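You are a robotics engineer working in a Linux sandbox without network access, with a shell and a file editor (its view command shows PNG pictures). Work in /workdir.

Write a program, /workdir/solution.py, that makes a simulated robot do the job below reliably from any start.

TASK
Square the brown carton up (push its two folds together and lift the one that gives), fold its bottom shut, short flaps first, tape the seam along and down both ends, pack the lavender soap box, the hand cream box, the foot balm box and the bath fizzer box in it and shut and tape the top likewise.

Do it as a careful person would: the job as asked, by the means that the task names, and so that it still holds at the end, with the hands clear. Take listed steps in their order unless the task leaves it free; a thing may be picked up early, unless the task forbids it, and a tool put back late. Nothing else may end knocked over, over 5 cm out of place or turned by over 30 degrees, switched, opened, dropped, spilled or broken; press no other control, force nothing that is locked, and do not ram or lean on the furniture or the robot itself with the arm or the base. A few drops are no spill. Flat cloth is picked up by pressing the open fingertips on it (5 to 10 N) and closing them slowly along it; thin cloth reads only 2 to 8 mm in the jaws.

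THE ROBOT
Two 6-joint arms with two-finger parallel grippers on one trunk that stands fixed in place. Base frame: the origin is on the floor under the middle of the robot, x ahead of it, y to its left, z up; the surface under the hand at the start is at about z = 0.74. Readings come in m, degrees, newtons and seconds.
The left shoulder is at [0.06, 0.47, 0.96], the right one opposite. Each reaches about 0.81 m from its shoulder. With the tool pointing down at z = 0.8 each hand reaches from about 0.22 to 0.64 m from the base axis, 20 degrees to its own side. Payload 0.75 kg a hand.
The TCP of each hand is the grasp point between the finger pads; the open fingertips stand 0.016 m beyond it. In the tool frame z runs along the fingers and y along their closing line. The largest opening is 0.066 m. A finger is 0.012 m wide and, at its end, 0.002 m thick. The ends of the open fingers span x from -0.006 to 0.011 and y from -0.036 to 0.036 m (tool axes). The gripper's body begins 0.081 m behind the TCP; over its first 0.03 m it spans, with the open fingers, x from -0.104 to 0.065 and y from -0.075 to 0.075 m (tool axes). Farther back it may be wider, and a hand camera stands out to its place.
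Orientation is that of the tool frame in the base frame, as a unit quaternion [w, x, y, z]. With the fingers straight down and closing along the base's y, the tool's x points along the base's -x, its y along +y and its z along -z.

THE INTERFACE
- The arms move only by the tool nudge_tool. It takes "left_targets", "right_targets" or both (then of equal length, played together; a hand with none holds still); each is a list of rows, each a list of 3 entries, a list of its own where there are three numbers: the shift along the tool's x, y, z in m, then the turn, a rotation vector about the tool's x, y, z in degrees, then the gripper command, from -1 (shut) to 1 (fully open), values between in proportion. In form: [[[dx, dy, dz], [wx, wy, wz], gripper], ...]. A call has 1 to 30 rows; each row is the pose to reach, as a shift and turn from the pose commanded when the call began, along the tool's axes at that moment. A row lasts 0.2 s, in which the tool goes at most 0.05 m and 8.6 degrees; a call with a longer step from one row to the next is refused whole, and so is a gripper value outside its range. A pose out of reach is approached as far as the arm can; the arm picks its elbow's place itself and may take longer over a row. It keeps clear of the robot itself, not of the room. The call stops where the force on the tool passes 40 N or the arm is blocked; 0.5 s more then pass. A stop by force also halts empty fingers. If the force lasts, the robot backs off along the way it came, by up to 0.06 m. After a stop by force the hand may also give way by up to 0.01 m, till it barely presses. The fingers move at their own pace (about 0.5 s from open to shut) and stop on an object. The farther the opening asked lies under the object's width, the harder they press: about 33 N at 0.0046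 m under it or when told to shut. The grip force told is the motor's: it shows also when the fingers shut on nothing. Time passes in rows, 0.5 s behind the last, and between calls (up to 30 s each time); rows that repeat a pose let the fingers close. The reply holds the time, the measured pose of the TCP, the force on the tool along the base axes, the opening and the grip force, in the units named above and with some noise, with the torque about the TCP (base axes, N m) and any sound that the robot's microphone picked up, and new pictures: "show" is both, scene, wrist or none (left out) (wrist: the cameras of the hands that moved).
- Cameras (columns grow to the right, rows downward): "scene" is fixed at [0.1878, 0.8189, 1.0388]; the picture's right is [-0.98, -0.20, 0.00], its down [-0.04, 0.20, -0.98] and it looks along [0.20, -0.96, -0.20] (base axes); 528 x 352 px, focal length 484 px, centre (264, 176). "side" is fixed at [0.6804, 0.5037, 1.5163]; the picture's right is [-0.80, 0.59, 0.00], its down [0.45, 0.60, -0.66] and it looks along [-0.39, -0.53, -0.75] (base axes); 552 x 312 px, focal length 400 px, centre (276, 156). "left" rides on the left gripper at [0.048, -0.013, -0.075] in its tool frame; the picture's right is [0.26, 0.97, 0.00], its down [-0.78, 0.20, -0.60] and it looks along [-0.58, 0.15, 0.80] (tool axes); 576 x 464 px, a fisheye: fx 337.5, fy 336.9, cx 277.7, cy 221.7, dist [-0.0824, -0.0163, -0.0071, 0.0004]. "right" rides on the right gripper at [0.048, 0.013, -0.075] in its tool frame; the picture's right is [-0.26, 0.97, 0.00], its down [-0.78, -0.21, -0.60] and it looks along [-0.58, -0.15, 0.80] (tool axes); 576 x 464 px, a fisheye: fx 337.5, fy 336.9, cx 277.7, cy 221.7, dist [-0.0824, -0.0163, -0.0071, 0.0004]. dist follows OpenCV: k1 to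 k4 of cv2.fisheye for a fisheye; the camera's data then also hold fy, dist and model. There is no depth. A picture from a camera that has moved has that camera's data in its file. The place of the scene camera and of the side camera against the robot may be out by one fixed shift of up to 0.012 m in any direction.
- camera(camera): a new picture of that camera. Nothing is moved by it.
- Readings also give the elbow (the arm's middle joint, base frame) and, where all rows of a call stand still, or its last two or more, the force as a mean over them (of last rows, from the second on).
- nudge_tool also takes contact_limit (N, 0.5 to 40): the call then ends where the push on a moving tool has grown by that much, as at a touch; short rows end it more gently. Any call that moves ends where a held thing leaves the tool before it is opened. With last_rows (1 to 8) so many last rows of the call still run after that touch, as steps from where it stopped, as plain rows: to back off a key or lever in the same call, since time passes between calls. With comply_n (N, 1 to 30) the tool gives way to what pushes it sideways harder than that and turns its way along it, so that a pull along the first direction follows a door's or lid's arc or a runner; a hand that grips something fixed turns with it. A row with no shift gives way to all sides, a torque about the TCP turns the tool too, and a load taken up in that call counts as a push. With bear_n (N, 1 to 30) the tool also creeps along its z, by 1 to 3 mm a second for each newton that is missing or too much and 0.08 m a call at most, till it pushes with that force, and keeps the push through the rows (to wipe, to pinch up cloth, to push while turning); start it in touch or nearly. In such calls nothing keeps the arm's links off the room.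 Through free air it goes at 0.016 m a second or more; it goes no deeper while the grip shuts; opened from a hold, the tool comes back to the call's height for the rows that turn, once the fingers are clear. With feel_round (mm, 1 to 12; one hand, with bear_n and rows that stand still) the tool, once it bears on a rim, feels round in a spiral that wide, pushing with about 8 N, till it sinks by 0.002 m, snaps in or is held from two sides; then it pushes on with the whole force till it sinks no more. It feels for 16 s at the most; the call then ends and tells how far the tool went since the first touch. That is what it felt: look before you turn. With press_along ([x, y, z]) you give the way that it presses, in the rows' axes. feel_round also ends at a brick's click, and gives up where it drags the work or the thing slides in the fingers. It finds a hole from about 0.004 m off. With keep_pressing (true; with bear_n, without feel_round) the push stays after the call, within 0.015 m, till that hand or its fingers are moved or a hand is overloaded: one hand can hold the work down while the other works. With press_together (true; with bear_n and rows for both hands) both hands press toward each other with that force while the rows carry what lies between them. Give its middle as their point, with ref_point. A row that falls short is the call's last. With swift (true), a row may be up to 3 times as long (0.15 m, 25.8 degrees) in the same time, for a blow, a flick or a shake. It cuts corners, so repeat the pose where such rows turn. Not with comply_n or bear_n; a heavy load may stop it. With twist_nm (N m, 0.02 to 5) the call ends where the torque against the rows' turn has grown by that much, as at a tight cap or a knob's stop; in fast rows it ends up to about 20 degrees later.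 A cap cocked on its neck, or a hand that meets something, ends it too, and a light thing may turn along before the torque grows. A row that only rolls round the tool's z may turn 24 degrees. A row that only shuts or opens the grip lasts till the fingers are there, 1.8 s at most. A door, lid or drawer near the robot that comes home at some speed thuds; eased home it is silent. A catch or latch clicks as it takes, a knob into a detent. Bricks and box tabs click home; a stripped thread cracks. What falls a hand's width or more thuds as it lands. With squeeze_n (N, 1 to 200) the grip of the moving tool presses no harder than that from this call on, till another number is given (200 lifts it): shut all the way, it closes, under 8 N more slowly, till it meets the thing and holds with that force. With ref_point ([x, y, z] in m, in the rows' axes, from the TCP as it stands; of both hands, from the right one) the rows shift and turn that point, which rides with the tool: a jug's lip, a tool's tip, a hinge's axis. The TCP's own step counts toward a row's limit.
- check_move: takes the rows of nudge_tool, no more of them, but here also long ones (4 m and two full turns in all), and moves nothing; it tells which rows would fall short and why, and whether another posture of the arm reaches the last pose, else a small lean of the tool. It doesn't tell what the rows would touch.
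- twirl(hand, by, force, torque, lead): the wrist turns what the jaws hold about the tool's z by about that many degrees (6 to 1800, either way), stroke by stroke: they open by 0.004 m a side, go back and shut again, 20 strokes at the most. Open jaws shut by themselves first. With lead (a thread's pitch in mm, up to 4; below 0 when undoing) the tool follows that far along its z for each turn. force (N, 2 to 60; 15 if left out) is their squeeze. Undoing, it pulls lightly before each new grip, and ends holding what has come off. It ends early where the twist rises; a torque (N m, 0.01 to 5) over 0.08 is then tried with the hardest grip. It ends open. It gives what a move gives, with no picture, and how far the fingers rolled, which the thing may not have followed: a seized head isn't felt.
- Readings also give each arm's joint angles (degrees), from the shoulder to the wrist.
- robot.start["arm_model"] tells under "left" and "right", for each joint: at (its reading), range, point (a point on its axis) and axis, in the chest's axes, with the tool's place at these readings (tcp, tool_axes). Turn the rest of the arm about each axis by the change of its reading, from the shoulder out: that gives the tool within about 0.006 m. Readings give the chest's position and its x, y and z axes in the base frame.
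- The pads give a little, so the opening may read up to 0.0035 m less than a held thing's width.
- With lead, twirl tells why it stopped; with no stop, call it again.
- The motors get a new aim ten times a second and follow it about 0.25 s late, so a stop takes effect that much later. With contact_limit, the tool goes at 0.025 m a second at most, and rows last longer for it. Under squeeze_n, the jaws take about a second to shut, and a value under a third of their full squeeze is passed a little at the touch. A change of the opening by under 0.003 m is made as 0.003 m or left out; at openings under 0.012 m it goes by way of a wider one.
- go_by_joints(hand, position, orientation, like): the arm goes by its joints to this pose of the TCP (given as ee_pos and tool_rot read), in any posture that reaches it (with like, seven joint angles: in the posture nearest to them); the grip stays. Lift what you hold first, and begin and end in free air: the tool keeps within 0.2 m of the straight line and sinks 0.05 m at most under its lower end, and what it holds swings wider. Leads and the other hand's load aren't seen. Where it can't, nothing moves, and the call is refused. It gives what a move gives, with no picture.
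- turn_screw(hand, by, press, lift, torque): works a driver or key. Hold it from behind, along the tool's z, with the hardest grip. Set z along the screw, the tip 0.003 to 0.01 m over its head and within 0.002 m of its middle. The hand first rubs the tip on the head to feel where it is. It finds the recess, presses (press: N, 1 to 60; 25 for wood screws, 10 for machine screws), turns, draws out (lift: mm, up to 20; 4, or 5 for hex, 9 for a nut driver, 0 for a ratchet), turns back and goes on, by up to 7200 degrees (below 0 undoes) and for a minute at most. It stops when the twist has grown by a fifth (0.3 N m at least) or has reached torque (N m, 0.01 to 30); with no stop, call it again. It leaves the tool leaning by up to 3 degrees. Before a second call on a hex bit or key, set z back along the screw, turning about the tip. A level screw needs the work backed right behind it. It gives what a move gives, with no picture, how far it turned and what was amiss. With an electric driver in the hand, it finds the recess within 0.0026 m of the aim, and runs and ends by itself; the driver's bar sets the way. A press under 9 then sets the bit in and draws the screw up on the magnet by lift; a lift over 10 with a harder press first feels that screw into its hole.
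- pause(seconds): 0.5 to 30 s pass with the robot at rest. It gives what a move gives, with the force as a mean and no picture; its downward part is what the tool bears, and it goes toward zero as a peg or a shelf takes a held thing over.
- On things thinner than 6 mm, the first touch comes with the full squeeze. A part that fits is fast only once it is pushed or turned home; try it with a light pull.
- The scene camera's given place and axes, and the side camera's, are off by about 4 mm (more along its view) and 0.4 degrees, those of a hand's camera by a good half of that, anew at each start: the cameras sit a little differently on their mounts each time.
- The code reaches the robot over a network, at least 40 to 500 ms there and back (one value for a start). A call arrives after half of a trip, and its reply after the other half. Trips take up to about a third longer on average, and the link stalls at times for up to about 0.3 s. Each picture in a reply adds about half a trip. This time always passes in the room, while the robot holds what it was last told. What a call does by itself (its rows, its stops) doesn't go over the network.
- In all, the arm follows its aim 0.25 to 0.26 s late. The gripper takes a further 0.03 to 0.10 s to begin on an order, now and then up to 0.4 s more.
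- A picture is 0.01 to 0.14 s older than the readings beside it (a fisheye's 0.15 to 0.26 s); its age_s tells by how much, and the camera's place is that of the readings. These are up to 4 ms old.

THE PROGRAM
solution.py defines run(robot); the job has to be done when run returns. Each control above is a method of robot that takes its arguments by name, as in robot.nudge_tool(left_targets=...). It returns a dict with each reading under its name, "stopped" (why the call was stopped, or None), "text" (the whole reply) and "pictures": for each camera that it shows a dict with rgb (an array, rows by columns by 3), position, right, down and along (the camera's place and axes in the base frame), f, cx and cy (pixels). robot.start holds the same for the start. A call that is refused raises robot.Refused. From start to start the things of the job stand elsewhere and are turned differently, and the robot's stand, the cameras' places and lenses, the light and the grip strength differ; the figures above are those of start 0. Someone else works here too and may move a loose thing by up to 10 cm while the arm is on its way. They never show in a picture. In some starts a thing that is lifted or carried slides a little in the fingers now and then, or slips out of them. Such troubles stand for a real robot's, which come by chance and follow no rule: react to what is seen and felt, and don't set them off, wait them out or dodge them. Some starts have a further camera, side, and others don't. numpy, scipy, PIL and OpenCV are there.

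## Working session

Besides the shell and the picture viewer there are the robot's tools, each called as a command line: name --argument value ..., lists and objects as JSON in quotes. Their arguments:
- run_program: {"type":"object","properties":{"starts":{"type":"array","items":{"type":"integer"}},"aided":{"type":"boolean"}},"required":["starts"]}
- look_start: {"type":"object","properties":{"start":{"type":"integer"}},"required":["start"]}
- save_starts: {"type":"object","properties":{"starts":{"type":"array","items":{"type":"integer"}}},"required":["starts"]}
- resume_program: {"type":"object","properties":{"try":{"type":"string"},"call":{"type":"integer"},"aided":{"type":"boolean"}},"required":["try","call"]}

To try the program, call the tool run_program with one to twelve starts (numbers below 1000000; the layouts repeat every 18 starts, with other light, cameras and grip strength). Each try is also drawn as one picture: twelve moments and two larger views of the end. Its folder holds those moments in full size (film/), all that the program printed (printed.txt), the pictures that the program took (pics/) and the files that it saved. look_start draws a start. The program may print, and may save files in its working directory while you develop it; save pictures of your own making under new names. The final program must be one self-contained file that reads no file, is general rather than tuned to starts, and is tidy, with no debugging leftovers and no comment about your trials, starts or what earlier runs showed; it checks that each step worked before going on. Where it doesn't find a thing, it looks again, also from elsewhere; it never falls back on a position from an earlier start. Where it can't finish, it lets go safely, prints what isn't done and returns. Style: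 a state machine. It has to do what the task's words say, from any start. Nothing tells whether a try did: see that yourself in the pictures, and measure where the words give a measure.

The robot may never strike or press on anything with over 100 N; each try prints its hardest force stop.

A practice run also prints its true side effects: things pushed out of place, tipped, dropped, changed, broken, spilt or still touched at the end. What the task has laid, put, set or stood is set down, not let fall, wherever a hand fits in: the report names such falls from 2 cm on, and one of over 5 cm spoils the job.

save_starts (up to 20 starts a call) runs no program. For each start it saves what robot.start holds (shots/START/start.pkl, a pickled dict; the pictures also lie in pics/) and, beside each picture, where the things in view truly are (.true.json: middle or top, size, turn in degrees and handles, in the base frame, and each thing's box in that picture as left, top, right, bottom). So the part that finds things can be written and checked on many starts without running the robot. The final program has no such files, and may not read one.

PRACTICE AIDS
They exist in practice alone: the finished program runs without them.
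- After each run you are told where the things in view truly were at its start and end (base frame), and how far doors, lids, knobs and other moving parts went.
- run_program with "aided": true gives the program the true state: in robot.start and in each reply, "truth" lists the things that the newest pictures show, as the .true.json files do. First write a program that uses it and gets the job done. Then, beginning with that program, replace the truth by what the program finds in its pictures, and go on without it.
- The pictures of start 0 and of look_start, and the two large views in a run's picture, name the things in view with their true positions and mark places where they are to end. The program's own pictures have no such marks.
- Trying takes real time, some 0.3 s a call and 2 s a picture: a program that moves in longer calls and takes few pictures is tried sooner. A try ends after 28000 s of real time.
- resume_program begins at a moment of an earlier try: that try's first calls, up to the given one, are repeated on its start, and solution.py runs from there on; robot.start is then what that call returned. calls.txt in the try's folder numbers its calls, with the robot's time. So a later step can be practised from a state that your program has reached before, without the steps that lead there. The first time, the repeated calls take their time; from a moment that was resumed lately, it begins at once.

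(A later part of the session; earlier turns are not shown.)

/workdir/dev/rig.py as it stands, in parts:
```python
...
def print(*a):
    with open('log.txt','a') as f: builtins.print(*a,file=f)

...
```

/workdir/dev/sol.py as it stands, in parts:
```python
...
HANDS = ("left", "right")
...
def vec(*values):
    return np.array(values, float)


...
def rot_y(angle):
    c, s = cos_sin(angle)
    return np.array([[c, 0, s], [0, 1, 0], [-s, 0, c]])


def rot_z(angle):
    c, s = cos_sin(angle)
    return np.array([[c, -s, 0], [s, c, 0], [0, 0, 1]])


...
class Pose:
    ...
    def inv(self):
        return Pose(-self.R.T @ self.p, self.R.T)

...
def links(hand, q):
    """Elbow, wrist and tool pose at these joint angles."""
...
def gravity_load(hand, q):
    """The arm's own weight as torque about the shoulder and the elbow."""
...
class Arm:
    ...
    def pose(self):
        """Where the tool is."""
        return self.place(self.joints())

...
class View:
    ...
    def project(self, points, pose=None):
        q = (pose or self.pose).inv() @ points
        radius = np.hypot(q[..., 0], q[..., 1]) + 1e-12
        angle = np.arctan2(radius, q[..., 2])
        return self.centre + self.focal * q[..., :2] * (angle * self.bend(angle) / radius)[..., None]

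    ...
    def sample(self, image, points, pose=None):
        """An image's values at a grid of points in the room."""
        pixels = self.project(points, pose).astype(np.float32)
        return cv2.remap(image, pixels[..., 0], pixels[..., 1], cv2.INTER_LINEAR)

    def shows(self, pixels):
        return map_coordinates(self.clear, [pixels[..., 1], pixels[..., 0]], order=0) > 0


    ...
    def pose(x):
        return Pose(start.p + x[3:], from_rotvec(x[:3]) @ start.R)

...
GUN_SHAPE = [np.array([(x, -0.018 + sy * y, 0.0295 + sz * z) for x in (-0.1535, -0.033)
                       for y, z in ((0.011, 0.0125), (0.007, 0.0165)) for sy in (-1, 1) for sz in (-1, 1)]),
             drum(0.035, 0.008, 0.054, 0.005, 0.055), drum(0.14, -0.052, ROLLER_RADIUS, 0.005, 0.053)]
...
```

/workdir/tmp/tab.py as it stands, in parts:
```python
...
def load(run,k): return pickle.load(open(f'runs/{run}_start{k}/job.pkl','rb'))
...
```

View /workdir/tmp/a.png

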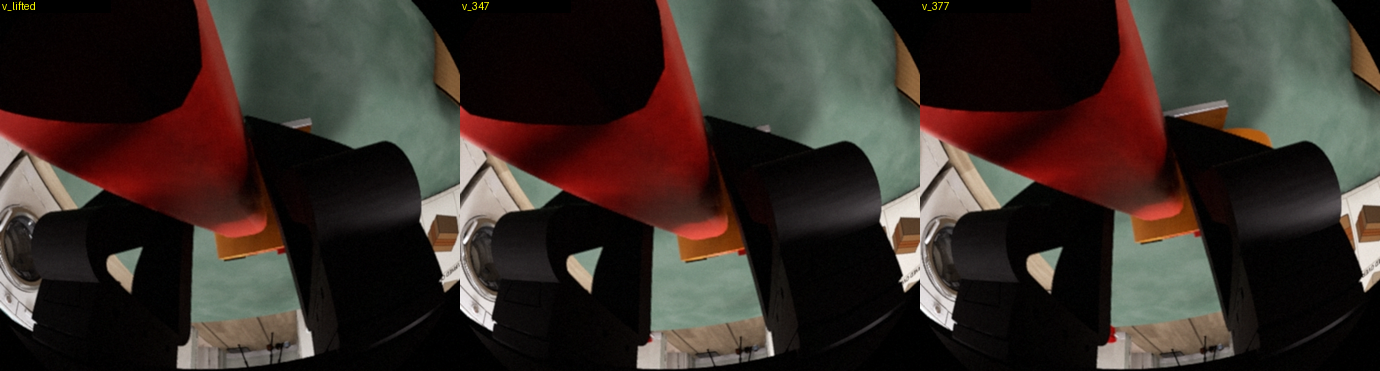

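```bash
cd /workdir && cat > tmp/h5.py <<'EOF'
import sys,glob,pickle,time; sys.dont_write_bytecode=True; sys.path.insert(0,'/workdir/dev')
from lab import *
for pat in ('053_start0','053_start2','053_start5','053_start6','053_start8','05[5-9]_start1'):
  for h,hand in enumerate(HANDS):
    D=[]
    for f in glob.glob(f'/workdir/runs/{pat}/rec.txt'):
        a=np.loadtxt(f); a=a[a[:,1]==h]
        for p,v in zip(a,a[1:]):
            q=v[8:14]; e,w,t=links(hand,q); g=gravity_load(hand,q)
            com=t@vec(-.012,0,-.1); ax=[rot_z(q[0])@rot_y(q[1]+q[2])@vec(0,0,1),rot_z(q[0])@rot_y(q[1]+q[2])@rot_z(q[3])@vec(0,1,0),t.R[:,2]]
            tw=[np.cross(com-w,(0,0,-9.))@x for x in ax]
            D.append(np.r_[v[2:8]-p[2:8],q-v[2:8],0,g,tw])
    D=np.array(D); out=[]
    for k in range(6):
        m=np.abs(D[:,k])>4; A=np.c_[np.ones(m.sum()),D[m,12+k],-np.sign(D[m,k])]; y=D[m,6+k]
        r=least_squares(lambda x:np.r_[A@x-y,.01*x],np.zeros(3),loss='soft_l1',f_scale=.1)
        out.append('%5.2f %5.2f f%.2f s%.2f'%(*r.x,1.5*np.median(np.abs(A@r.x-y))))
    print(pat[-6:],hand[0],m.sum(),' | '.join(out))
EOF
python3 tmp/h5.py
```

```text
start0 l 17 -0.05  0.00 f0.05 s0.13 | -1.19  0.24 f0.84 s0.22 | -0.54  0.18 f0.32 s0.17 | -0.22 -1.10 f0.45 s0.13 |  0.13 -0.39 f0.36 s0.21 |  0.12 -0.53 f0.27 s0.35
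start0 r 17 -0.02 -0.00 f0.10 s0.10 | -0.79  0.18 f0.75 s0.14 |  1.56 -0.50 f0.43 s0.12 | -0.12 -0.42 f0.32 s0.16 |  0.18  0.05 f0.21 s0.10 |  0.16 -1.07 f0.31 s0.19
start2 l 12  0.04  0.00 f0.06 s0.21 | -0.31  0.05 f0.63 s0.15 |  0.08  0.04 f0.41 s0.22 | -0.19 -1.33 f0.63 s0.32 | -0.35 -0.90 f0.36 s0.20 |  0.12 -2.29 f0.11 s0.16
start2 r 16 -0.03  0.00 f0.27 s0.11 | -0.81  0.20 f0.69 s0.07 |  0.04 -0.01 f0.49 s0.23 | -0.34 -0.94 f0.35 s0.16 |  0.02 -0.17 f0.18 s0.24 |  0.07 -1.70 f0.41 s0.23
start5 l 14  0.11  0.00 f0.01 s0.06 | -1.56  0.25 f0.92 s0.07 | -1.54  0.59 f0.27 s0.33 | -0.35 -0.67 f0.44 s0.13 | -0.06 -0.57 f0.34 s0.25 |  0.22  3.13 f0.41 s0.40
start5 r 17 -0.03 -0.00 f0.19 s0.09 | -0.03  0.05 f0.52 s0.09 | -0.26  0.04 f0.41 s0.22 |  0.10 -1.59 f0.49 s0.30 | -0.18 -0.85 f0.32 s0.10 | -0.05  2.74 f0.24 s0.39
start6 l 18  0.03  0.00 f0.23 s0.16 | -0.39  0.10 f0.64 s0.24 | -0.38  0.11 f0.28 s0.22 | -0.08 -1.03 f0.30 s0.21 |  0.10 -0.11 f0.26 s0.14 | -0.23 -2.39 f0.38 s0.31
start6 r 19 -0.00  0.00 f0.16 s0.14 |  0.05 -0.00 f0.50 s0.10 | -0.10  0.03 f0.42 s0.15 |  0.24 -0.76 f0.19 s0.26 |  0.06  0.00 f0.26 s0.21 | -0.05  0.45 f0.28 s0.25
start8 l 19  0.09  0.00 f-0.03 s0.11 | -0.72  0.16 f0.71 s0.22 | -0.85  0.34 f0.38 s0.22 | -0.61 -0.59 f0.13 s0.42 | -0.11 -0.43 f0.26 s0.25 |  0.18  1.50 f0.22 s0.45
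start8 r 18 -0.02  0.00 f0.18 s0.14 | -0.74  0.19 f0.76 s0.26 |  0.74 -0.28 f0.27 s0.34 |  0.45 -0.40 f0.28 s0.26 |  0.10  0.08 f0.15 s0.22 | -0.21  0.30 f0.19 s0.20
start1 l 47  0.05  0.00 f0.04 s0.15 | -0.99  0.21 f0.88 s0.29 | -0.65  0.17 f0.24 s0.57 | -0.13  0.51 f0.20 s0.40 |  0.15 -0.21 f0.17 s0.35 | -0.01  2.28 f0.16 s0.33
start1 r 66 -0.11  0.00 f0.07 s0.28 | -0.23  0.07 f0.62 s0.41 | -0.60  0.27 f0.31 s0.37 |  0.41 -0.59 f0.32 s0.43 | -0.04 -0.25 f0.30 s0.31 | -0.31 -0.59 f0.33 s0.52
```

```bash
cd /workdir && cat > tmp/h6.py <<'EOF'
import sys,glob,pickle,time,json; sys.dont_write_bytecode=True; sys.path.insert(0,'/workdir/dev')
from lab import *
j,t=pickle.load(open('/workdir/runs/053_start1/job.pkl','rb')) if os.path.exists('/workdir/runs/053_start1/job.pkl') else (None,None)
j,_,_,tr=pickle.load(open(glob.glob('/workdir/snaps/623.8*')[0],'rb'))
vs=[v for v in j.views if v.hand=='right']; G=j.gun
vs=sorted(vs,key=lambda v:-v.shows(v.project(G@GUN_SHAPE[0])).mean()/np.linalg.norm(v.pose.p-G.p))[:2]
vs.append(pickle.load(open('/workdir/runs/058_start1/v_374.pkl','rb')))
ims=[]
for v in vs[:2]:
    x,y=np.meshgrid(np.arange(-.16,.17,.0004),np.arange(.08,-.08,-.0004)); im=v.sample(v.rgb,G@np.stack([x,y,0*x+.004],-1)).copy()
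    im[:8,::25]=(0,0,255); im[:20,400]=(255,0,0); im[::25,:8]=(0,0,255); im[200,:20]=(255,0,0); ims.append(im); print(G.inv()@v.pose.p)
Image.fromarray(np.vstack(ims)).save('/workdir/tmp/a.png')
EOF
python3 tmp/h6.py
```

```text
[0.109 0.22  0.273]
[-0.222 -0.04   0.418]
```

View /workdir/tmp/a.png

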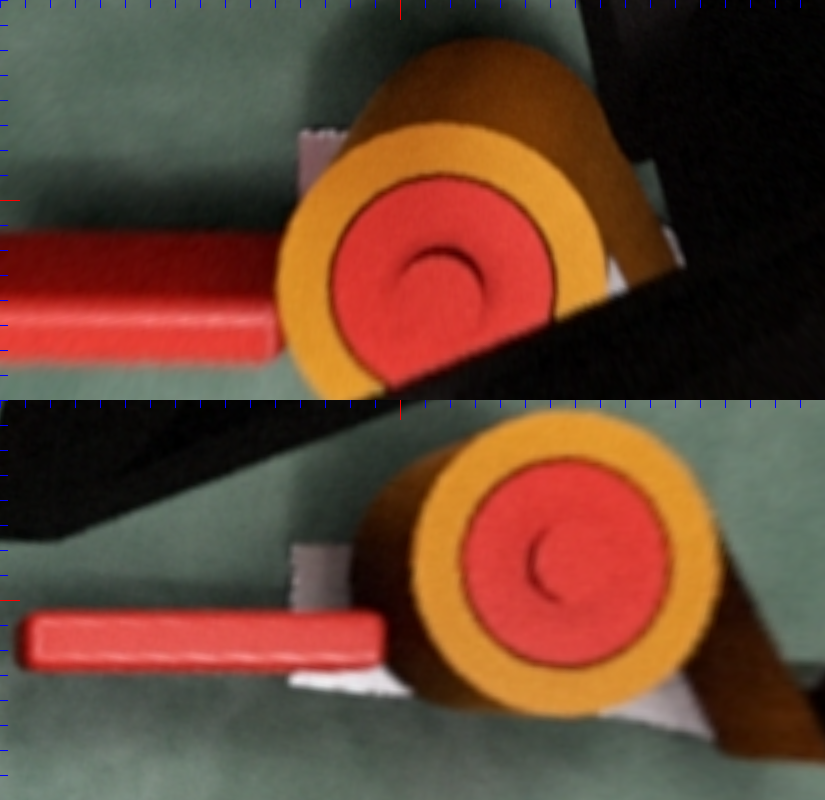

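```bash
cd /workdir; wc -l src/*.py; ls; ls tmp dev
```

```text
   182 src/10_geometry.py
   241 src/20_motion.py
   153 src/25_space.py
   203 src/30_camera.py
    99 src/40_flat.py
    42 src/45_table.py
    93 src/50_views.py
    82 src/60_carton.py
   173 src/61_touches.py
   106 src/62_boxes.py
   107 src/65_gun.py
   269 src/70_bench.py
   409 src/80_job.py
  2159 total
dev
pics
runs
shots
snaps
solution.py
src
start0
tmp
dev:
cfg.py
cfg_tape.py
dry.py
e1.py
e10.py
e11.py
e12.py
e13.py
e14.py
e15.py
e16.py
e17.py
e18.py
e19.py
e2.py
e20.py
e21.py
e22.py
e23.py
e24.py
e25.py
e26.py
e27.py
e28.py
e29.py
e3.py
e30.py
e31.py
e32.py
e33.py
e34.py
e35.py
e36.py
e4.py
e5.py
e6.py
e7.py
e8.py
e9.py
f1.py
f2.py
fake.py
g1.py
g2.py
gunlab.py
kin.py
lab.py
pnp.py
rig.py
sol.py
sol_old.py
vis.py

tmp:
004_start10.pkl
004_start15.pkl
006_start1.pkl
a.png
b.png
build.sh
c1.py
c2.py
c3.py
c4.py
c5.py
c6.py
col.py
crop.py
cropl.sh
d1.py
d2.py
d3.py
d4.py
d5.py
ed.py
g1.py
g2.py
h1.py
h2.py
h3.py
h4.py
h5.py
h6.py
k1.py
k2.py
kp.py
lag.py
lay.py
m_left0.png
m_left1.png
m_right0.png
m_right1.png
m_scene0.png
m_scene1.png
m_side0.png
m_side1.png
mont.py
o.txt
out.sh
p1.py
plan.py
plan2.py
q.py
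q2.py
scan1.py
summ.py
t1.py
t2.py
t3.py
tab.py
use.sh
```

```bash
cd /workdir; cat src/10_geometry.py src/20_motion.py
```

```text
import re
from collections import Counter, namedtuple
from itertools import groupby, islice, product

import cv2
import numpy as np
from scipy.ndimage import map_coordinates
from scipy.optimize import least_squares, minimize
from scipy.spatial import cKDTree
from scipy.spatial.transform import Rotation

TABLE = 0.74
HANDS = ("left", "right")
OTHER = {"left": "right", "right": "left"}
RANDOM = np.random.default_rng(0)


class Trouble(Exception):
    """A step did not work and cannot be put right where it stands."""


def expect(condition, otherwise):
    if not condition:
        raise Trouble(otherwise)


# ---------------------------------------------------------------- geometry

def vec(*values):
    return np.array(values, float)


def unit(v):
    return v / np.linalg.norm(v, axis=-1, keepdims=True)


def wrap(angle):
    return (angle + 180) % 360 - 180


def cos_sin(angle):
    return np.cos(np.radians(angle)), np.sin(np.radians(angle))


def rot_x(angle):
    c, s = cos_sin(angle)
    return np.array([[1, 0, 0], [0, c, -s], [0, s, c]])


def rot_y(angle):
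    c, s = cos_sin(angle)
    return np.array([[c, 0, s], [0, 1, 0], [-s, 0, c]])


def rot_z(angle):
    c, s = cos_sin(angle)
    return np.array([[c, -s, 0], [s, c, 0], [0, 0, 1]])


def from_rotvec(v):
    return Rotation.from_rotvec(v, degrees=True).as_matrix()


def to_rotvec(R):
    return Rotation.from_matrix(R).as_rotvec(degrees=True)


class Pose:
    """A rigid placement. pose @ pose composes, pose @ points maps points."""

    def __init__(self, p=(0, 0, 0), R=None):
        self.p = np.array(p, float)
        self.R = np.eye(3) if R is None else R

    def __matmul__(self, other):
        if isinstance(other, Pose):
            return Pose(self.p + self.R @ other.p, self.R @ other.R)
        return self.p + np.asarray(other, float) @ self.R.T

    def inv(self):
        return Pose(-self.R.T @ self.p, self.R.T)

    def shifted(self, *shift):
        return Pose(self.p + np.ravel(shift), self.R)

    def toward(self, other, t):
        return Pose(self.p + t * (other.p - self.p), self.R @ from_rotvec(t * to_rotvec(self.R.T @ other.R)))

    def gap(self, other):
        """Distance and angle to another pose."""
        return np.linalg.norm(other.p - self.p), np.linalg.norm(to_rotvec(self.R.T @ other.R))

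    @property
    def yaw(self):
        return bearing(self.R[:, 0])


class Touch(Pose):
    """The tool pose that brings a point of the tool to a place in a frame, where it is to push with a force."""

    def __init__(self, frame, point, R, at, force=(0, 0, 0)):
        pose = frame @ placed(point, R, at)
        super().__init__(pose.p, pose.R)
        self.point, self.at, self.force = np.array(point, float), frame @ at, frame.R @ force


def on_table(x, y, yaw):
    return Pose((x, y, TABLE), rot_z(yaw))


def moved(place, x, y, yaw):
    """A place shifted over the table and turned about itself."""
    return Pose(place.p + (x, y, 0), rot_z(yaw) @ place.R)


def bearing(v):
    return np.degrees(np.arctan2(v[1], v[0]))


def aim(heading, tilt=0.0, roll=0.0):
    """Tool axes: fingers tilted from straight down toward a heading, then rolled about themselves."""
    return rot_z(heading) @ rot_y(-tilt) @ np.diag([-1.0, 1, -1]) @ rot_z(roll)


def placed(point, R, at):
    """The tool pose that brings a point of the tool to a place."""
    return Pose(np.array(at, float) - R @ np.array(point, float), R)


# -------------------------------------------------------------- kinematics

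SHOULDER = {"left": vec(0.06, 0.47, 0.96), "right": vec(0.06, -0.47, 0.96)}
JOINT_SIGN = {"left": vec(-1, 1, 1, -1, 1, -1), "right": vec(1, 1, 1, 1, 1, 1)}
JOINT_RANGE = np.array([[-175, 175], [-104, 70], [2, 178], [-175, 175], [-105, 126], [-175, 175]], float)
UPPER_ARM, FOREARM, HAND = vec(0.06, 0, 0.3), 0.3, 0.2


def links(hand, q):
    """Elbow, wrist and tool pose at these joint angles."""
    elbow = SHOULDER[hand] + rot_z(q[0]) @ rot_y(q[1]) @ UPPER_ARM
    forearm = rot_z(q[0]) @ rot_y(q[1] + q[2])
    wrist = elbow + FOREARM * forearm[:, 2]
    R = forearm @ rot_z(q[3]) @ rot_y(q[4]) @ rot_z(q[5])
    return elbow, wrist, Pose(wrist + HAND * R[:, 2], R)


def forward(hand, q):
    return links(hand, q)[2]


def inverse(hand, pose, near=None):
    """Joint angles for a tool pose, in the posture nearest to `near`; None if out of reach."""
    w = pose.p - HAND * pose.R[:, 2] - SHOULDER[hand]
    upper, span = np.linalg.norm(UPPER_ARM), np.linalg.norm(w)
    if not 0.05 < span < upper + FOREARM - 1e-3:
        return None
    crook = np.arctan2(UPPER_ARM[0], UPPER_ARM[2])
    at_shoulder = np.arccos((upper ** 2 + span ** 2 - FOREARM ** 2) / (2 * upper * span))
    at_elbow = np.arccos((upper ** 2 + FOREARM ** 2 - span ** 2) / (2 * upper * FOREARM))
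    arm = np.degrees([np.arctan2(w[1], w[0]),
                      np.arctan2(np.hypot(w[0], w[1]), w[2]) - at_shoulder - crook,
                      np.pi - at_elbow + crook])
    M = (rot_z(arm[0]) @ rot_y(arm[1] + arm[2])).T @ pose.R
    wrist = np.degrees([np.arctan2(M[1, 2], M[0, 2]), np.arccos(np.clip(M[2, 2], -1, 1)), np.arctan2(M[2, 1], -M[2, 0])])
    if near is None:
        return np.r_[arm, wrist]
    postures = [np.r_[arm, near[3:] + wrap(x - near[3:])] for x in (wrist, wrist * (1, -1, 1) + (180, 0, 180))]
    return min(postures, key=lambda q: np.abs(q - near).sum())


def joint_margin(q):
    """Degrees left to the nearest joint stop."""
    return -99.0 if q is None else min((q - JOINT_RANGE[:, 0]).min(), (JOINT_RANGE[:, 1] - q).min())


def gravity_load(hand, q):
    """The arm's own weight as torque about the shoulder and the elbow."""
    elbow, wrist, tool = links(hand, q)
    out = vec(*cos_sin(q[0]), 0)
    masses = [(0.8, (SHOULDER[hand] + elbow) / 2), (0.7, (elbow + wrist) / 2), (0.9, wrist + 0.08 * tool.R[:, 2])]
    return (9.8 * sum(m * (c - SHOULDER[hand]) @ out for m, c in masses),
            9.8 * sum(m * (c - elbow) @ out for m, c in masses[1:]))


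# ------------------------------------------------------------------ motion

ROW_TIME, ROW_SHIFT, ROW_TURN = 0.2, 0.04, 6.5
STRAIGHT_WRIST = 14
OPEN, SHUT = 0.066, 0.0
FINGERTIP = vec(0.004, 0, 0.016)
NO_LOAD = np.zeros((0, 3))
JOINT_STIFFNESS = vec(1.25, 4.0, 3.5, 0.7, 1.5, 0.5)  # N m a degree


class Arm:
    """One arm. Poses are true ones; `errors` tells how the motors' readings differ from them."""

    def __init__(self, hand, reply):
        self.hand = hand
        self.errors = np.zeros(15)
        self.reply = reply
        self.sent = self.read_pose()
        self.opening = OPEN
        self.holds, self.load = None, NO_LOAD
        self.trim = np.zeros(6)
        self.drift = np.zeros(6)
        self.gains = np.ones(3)
        self.lens = View(reply["pictures"][hand], self)
        self.q = self.joints()

    def read_pose(self):
        w, x, y, z = self.reply[self.hand + "_tool_rot"]
        return Pose(self.reply[self.hand + "_ee_pos"], Rotation.from_quat([x, y, z, w]).as_matrix())

    def read_joints(self):
        told = np.delete(self.reply[self.hand + "_joint angles"], 2) * JOINT_SIGN[self.hand]
        q = inverse(self.hand, self.read_pose(), told)
        return q if q is not None and np.abs(q - told).max() < 1 else told

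    def joints(self):
        return self.read_joints() + self.errors[:6]

    def place(self, q):
        return forward(self.hand, q).shifted(self.errors[6:9])

    def solve(self, pose, near=None):
        return inverse(self.hand, pose.shifted(-self.errors[6:9]), near)

    @property
    def pose(self):
        """Where the tool is."""
        return self.place(self.joints())

    @property
    def target(self):
        """Where the tool was last asked to be."""
        return self.place(self.q)

    @property
    def width(self):
        return self.reply[self.hand + "_width"]

    @property
    def force(self):
        return np.array(self.reply[self.hand + "_ft_force"])

    def miss(self, touch):
        """From where a touch should be to where that point of the tool is."""
        return self.pose @ touch.point - touch.at

    def slopes(self, q, point):
        """How a point of the tool moves with each joint, in m a radian."""
        return np.array([self.place(q + e) @ point - self.place(q) @ point for e in 0.01 * np.eye(6)]) / np.radians(0.01)

    def give(self, q, force, point):
        """How far the soft joints have to be overdriven to push with this force at a point of the tool."""
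        return self.slopes(q, point) @ force / JOINT_STIFFNESS

    def stiffness(self, point):
        """The force it takes to displace a point of the tool, in N a metre."""
        slopes = self.slopes(self.q, point)
        return np.linalg.inv(slopes.T @ (np.radians(1 / JOINT_STIFFNESS)[:, None] * slopes))

    def pushing(self, pose):
        """The pose to ask for so that the tool pushes as a touch demands."""
        q = self.solve(pose, self.q) if isinstance(pose, Touch) else None
        return pose if q is None else self.place(q + self.give(q, pose.force, pose.point))

    def lag(self, q):
        """How far the joints are expected to rest from their command, by weight and friction."""
        shoulder, elbow = gravity_load(self.hand, q)
        sag = vec(0, 0.09 * shoulder - 0.05, -0.07 * elbow, 0.3, 0.2, -0.1)
        friction = vec(0.05, 0.15 + 0.05 * abs(shoulder), 0.2, 0.1, 0.15, 0.1)
        return sag - friction * self.drift

    def command(self, q):
        """The pose to send so that the joints come to q."""
        self.drift = np.clip(self.drift + (q - self.q) / 0.25, -1, 1)
        self.q = q
        return forward(self.hand, q - self.errors[:6] - self.lag(q) + self.trim)

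    def astray(self):
        """Whether the tool is farther from its command than soft joints can explain."""
        distance, angle = self.read_pose().gap(self.sent)
        return distance > 0.07 or angle > 14

    def halted(self, sent):
        """Take over the pose at which a call was stopped."""
        self.sent = sent
        q = inverse(self.hand, sent, self.read_joints())
        q = (self.read_joints() if q is None else q) + self.errors[:6] - self.trim
        self.q = q + self.lag(q)


class Rig:
    """The two arms and their cameras."""

    def __init__(self, robot):
        self.robot = robot
        self.arms = {hand: Arm(hand, robot.start) for hand in HANDS}
        self.left, self.right = self.arms["left"], self.arms["right"]

    def call(self, name, **arguments):
        reply = getattr(self.robot, name)(**arguments)
        for arm in self.arms.values():
            if arm.hand + "_ee_pos" in reply:
                arm.reply = reply
        return reply

    def wait(self, seconds=0.5):
        self.call("pause", seconds=seconds)

    def look(self, hand):
        """A picture from a hand's camera, taken when the hand has come to rest."""
        self.wait()
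        return View(self.call("camera", camera=hand)["pictures"][hand], self.arms[hand])

    def play(self, tracks, **options):
        """Run rows of (joints, opening) for one or both hands. Returns why it stopped, or None."""
        count = len(next(iter(tracks.values())))
        for first in range(0, count, 24):
            rows, sent = {}, {}
            for hand, track in tracks.items():
                arm, part = self.arms[hand], track[first:first + 24]
                sent[hand] = [arm.sent] + [arm.command(q) for q, _ in part]
                steps = [arm.sent.inv() @ pose for pose in sent[hand][1:]]
                rows[hand + "_targets"] = [[s.p.tolist(), to_rotvec(s.R).tolist(), float(np.clip(2 * w / OPEN - 1, -1, 1))]
                                           for s, (_, w) in zip(steps, part)]
                arm.sent, arm.opening = sent[hand][-1], part[-1][1]
            reply = self.call("nudge_tool", **rows, **options)
            stopped = reply["stopped"]
            if not stopped and any(self.arms[hand].astray() for hand in tracks):
                stopped = "a row fell short"
            if stopped:
                for hand in tracks:
                    self.arms[hand].halted(self.stopped_at(self.arms[hand], sent[hand], reply["text"]))
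                return stopped
        return None

    @staticmethod
    def stopped_at(arm, poses, text):
        """The commanded pose after a stop: the measured one, or the point on the rows' line nearest to it."""
        here = arm.read_pose()
        row = re.search(r"in row (\d+)", text)
        if "on the row's line" not in text or not row:
            return here
        poses, nearest = poses[:int(row.group(1)) + 1], []
        for a, b in zip(poses, poses[1:]):
            step = b.p - a.p
            nearest.append(a.toward(b, np.clip((here.p - a.p) @ step / (step @ step + 1e-12), 0, 1)))
        return min(nearest, key=lambda pose: np.linalg.norm(pose.p - here.p))

    def move(self, left=None, right=None, speed=0.12, turn=30.0, hold=0, opening=None, **options):
        """Straight lines through poses (one, or a list) for one or both hands, in step with each other."""
        paths = {hand: list(map(self.arms[hand].pushing, path if isinstance(path, list) else [path]))
                 for hand, path in zip(HANDS, (left, right)) if path is not None}
        tracks = {hand: [] for hand in paths}
        last = {hand: self.arms[hand].target for hand in paths}
        for k in range(max(map(len, paths.values()))):
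            goal = {hand: path[min(k, len(path) - 1)] for hand, path in paths.items()}
            distance, angle = np.max([last[hand].gap(goal[hand]) for hand in paths], axis=0)
            count = max(1, int(np.ceil(max(distance / min(speed * ROW_TIME, ROW_SHIFT * 0.8),
                                           angle / min(turn * ROW_TIME, ROW_TURN)) - 1e-3)))
            for hand, track in tracks.items():
                arm = self.arms[hand]
                for i in range(count):
                    q = arm.solve(last[hand].toward(goal[hand], (i + 1) / count), track[-1][0] if track else arm.q)
                    if joint_margin(q - arm.errors[:6] if q is not None else None) < 0:
                        raise Trouble(f"the {hand} hand cannot reach {np.round(goal[hand].p, 3)}")
                    track.append((q, arm.opening if opening is None else opening))
            last = goal
        return self.play({hand: track + track[-1:] * hold for hand, track in tracks.items()}, **options)

    def swing(self, hand, postures, pace=1.0):
        """Go by the joints through these postures. Rows cannot be trusted near a straight wrist, so that is skipped."""
        arm, track = self.arms[hand], []
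        last = arm.q
        for q in postures:
            fine = [arm.place(last + (q - last) * t) for t in np.linspace(0, 1, 9)]
            distance, angle = 8 * np.max([a.gap(b) for a, b in zip(fine, fine[1:])], axis=0)
            count = int(np.ceil(max(distance / (ROW_SHIFT * 0.8), angle / ROW_TURN, np.abs(q - last).max() / 8, 1) / pace))
            track += [last + (q - last) * (i + 1) / count for i in range(count)]
            last = q
        for straight, part in groupby(track, lambda q: abs(q[4] - arm.errors[4]) < STRAIGHT_WRIST):
            part = list(part)
            stopped = (self.jump(hand, part[-1]) if straight or abs(arm.q[4] - arm.errors[4]) < 4
                       else self.play({hand: [(q, arm.opening) for q in part]}))
            if stopped:
                return stopped
        return None

    def grip(self, hand, opening, hold=4, **options):
        return self.play({hand: [(self.arms[hand].q, opening)] * hold}, **options)

    def settle(self, *hands, within=0.0015):
        """In free air: trim the command till the tool rests where it was asked to."""
        for _ in range(4):
            off = [self.arms[hand] for hand in hands]
            off = [arm for arm in off if np.any(np.array(arm.pose.gap(arm.target)) > (within, 0.7))]
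            if not off:
                return
            for arm in off:
                arm.trim = np.clip(arm.trim + 0.8 * (arm.q - arm.joints()), -2.5, 2.5)
            self.play({arm.hand: [(arm.q, arm.opening)] * 2 for arm in off})

    def jump(self, hand, q):
        """In free air: let the robot go to a posture near by. This also makes the commanded pose known again."""
        arm = self.arms[hand]
        start, arm.trim = arm.q, np.zeros(6)
        goal = arm.command(q)
        x, y, z, w = Rotation.from_matrix(goal.R).as_quat()
        like = np.insert((q - arm.errors[:6]) * JOINT_SIGN[hand], 2, 0)
        try:
            reply = self.call("go_by_joints", hand=hand, position=goal.p.tolist(),
                              orientation=[float(v) for v in (w, x, y, z)], like=like.tolist())
        except self.robot.Refused:
            count = 2 + int(np.abs(q - start).max() / 2)
            return self.play({hand: [(between, arm.opening) for between in np.linspace(start, q, count)]})
        arm.sent = goal
        if reply["stopped"] or np.abs(arm.joints() - q).max() > 10:
            arm.halted(arm.read_pose())
            return reply["stopped"] or "the arm took another posture"
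        return None
```

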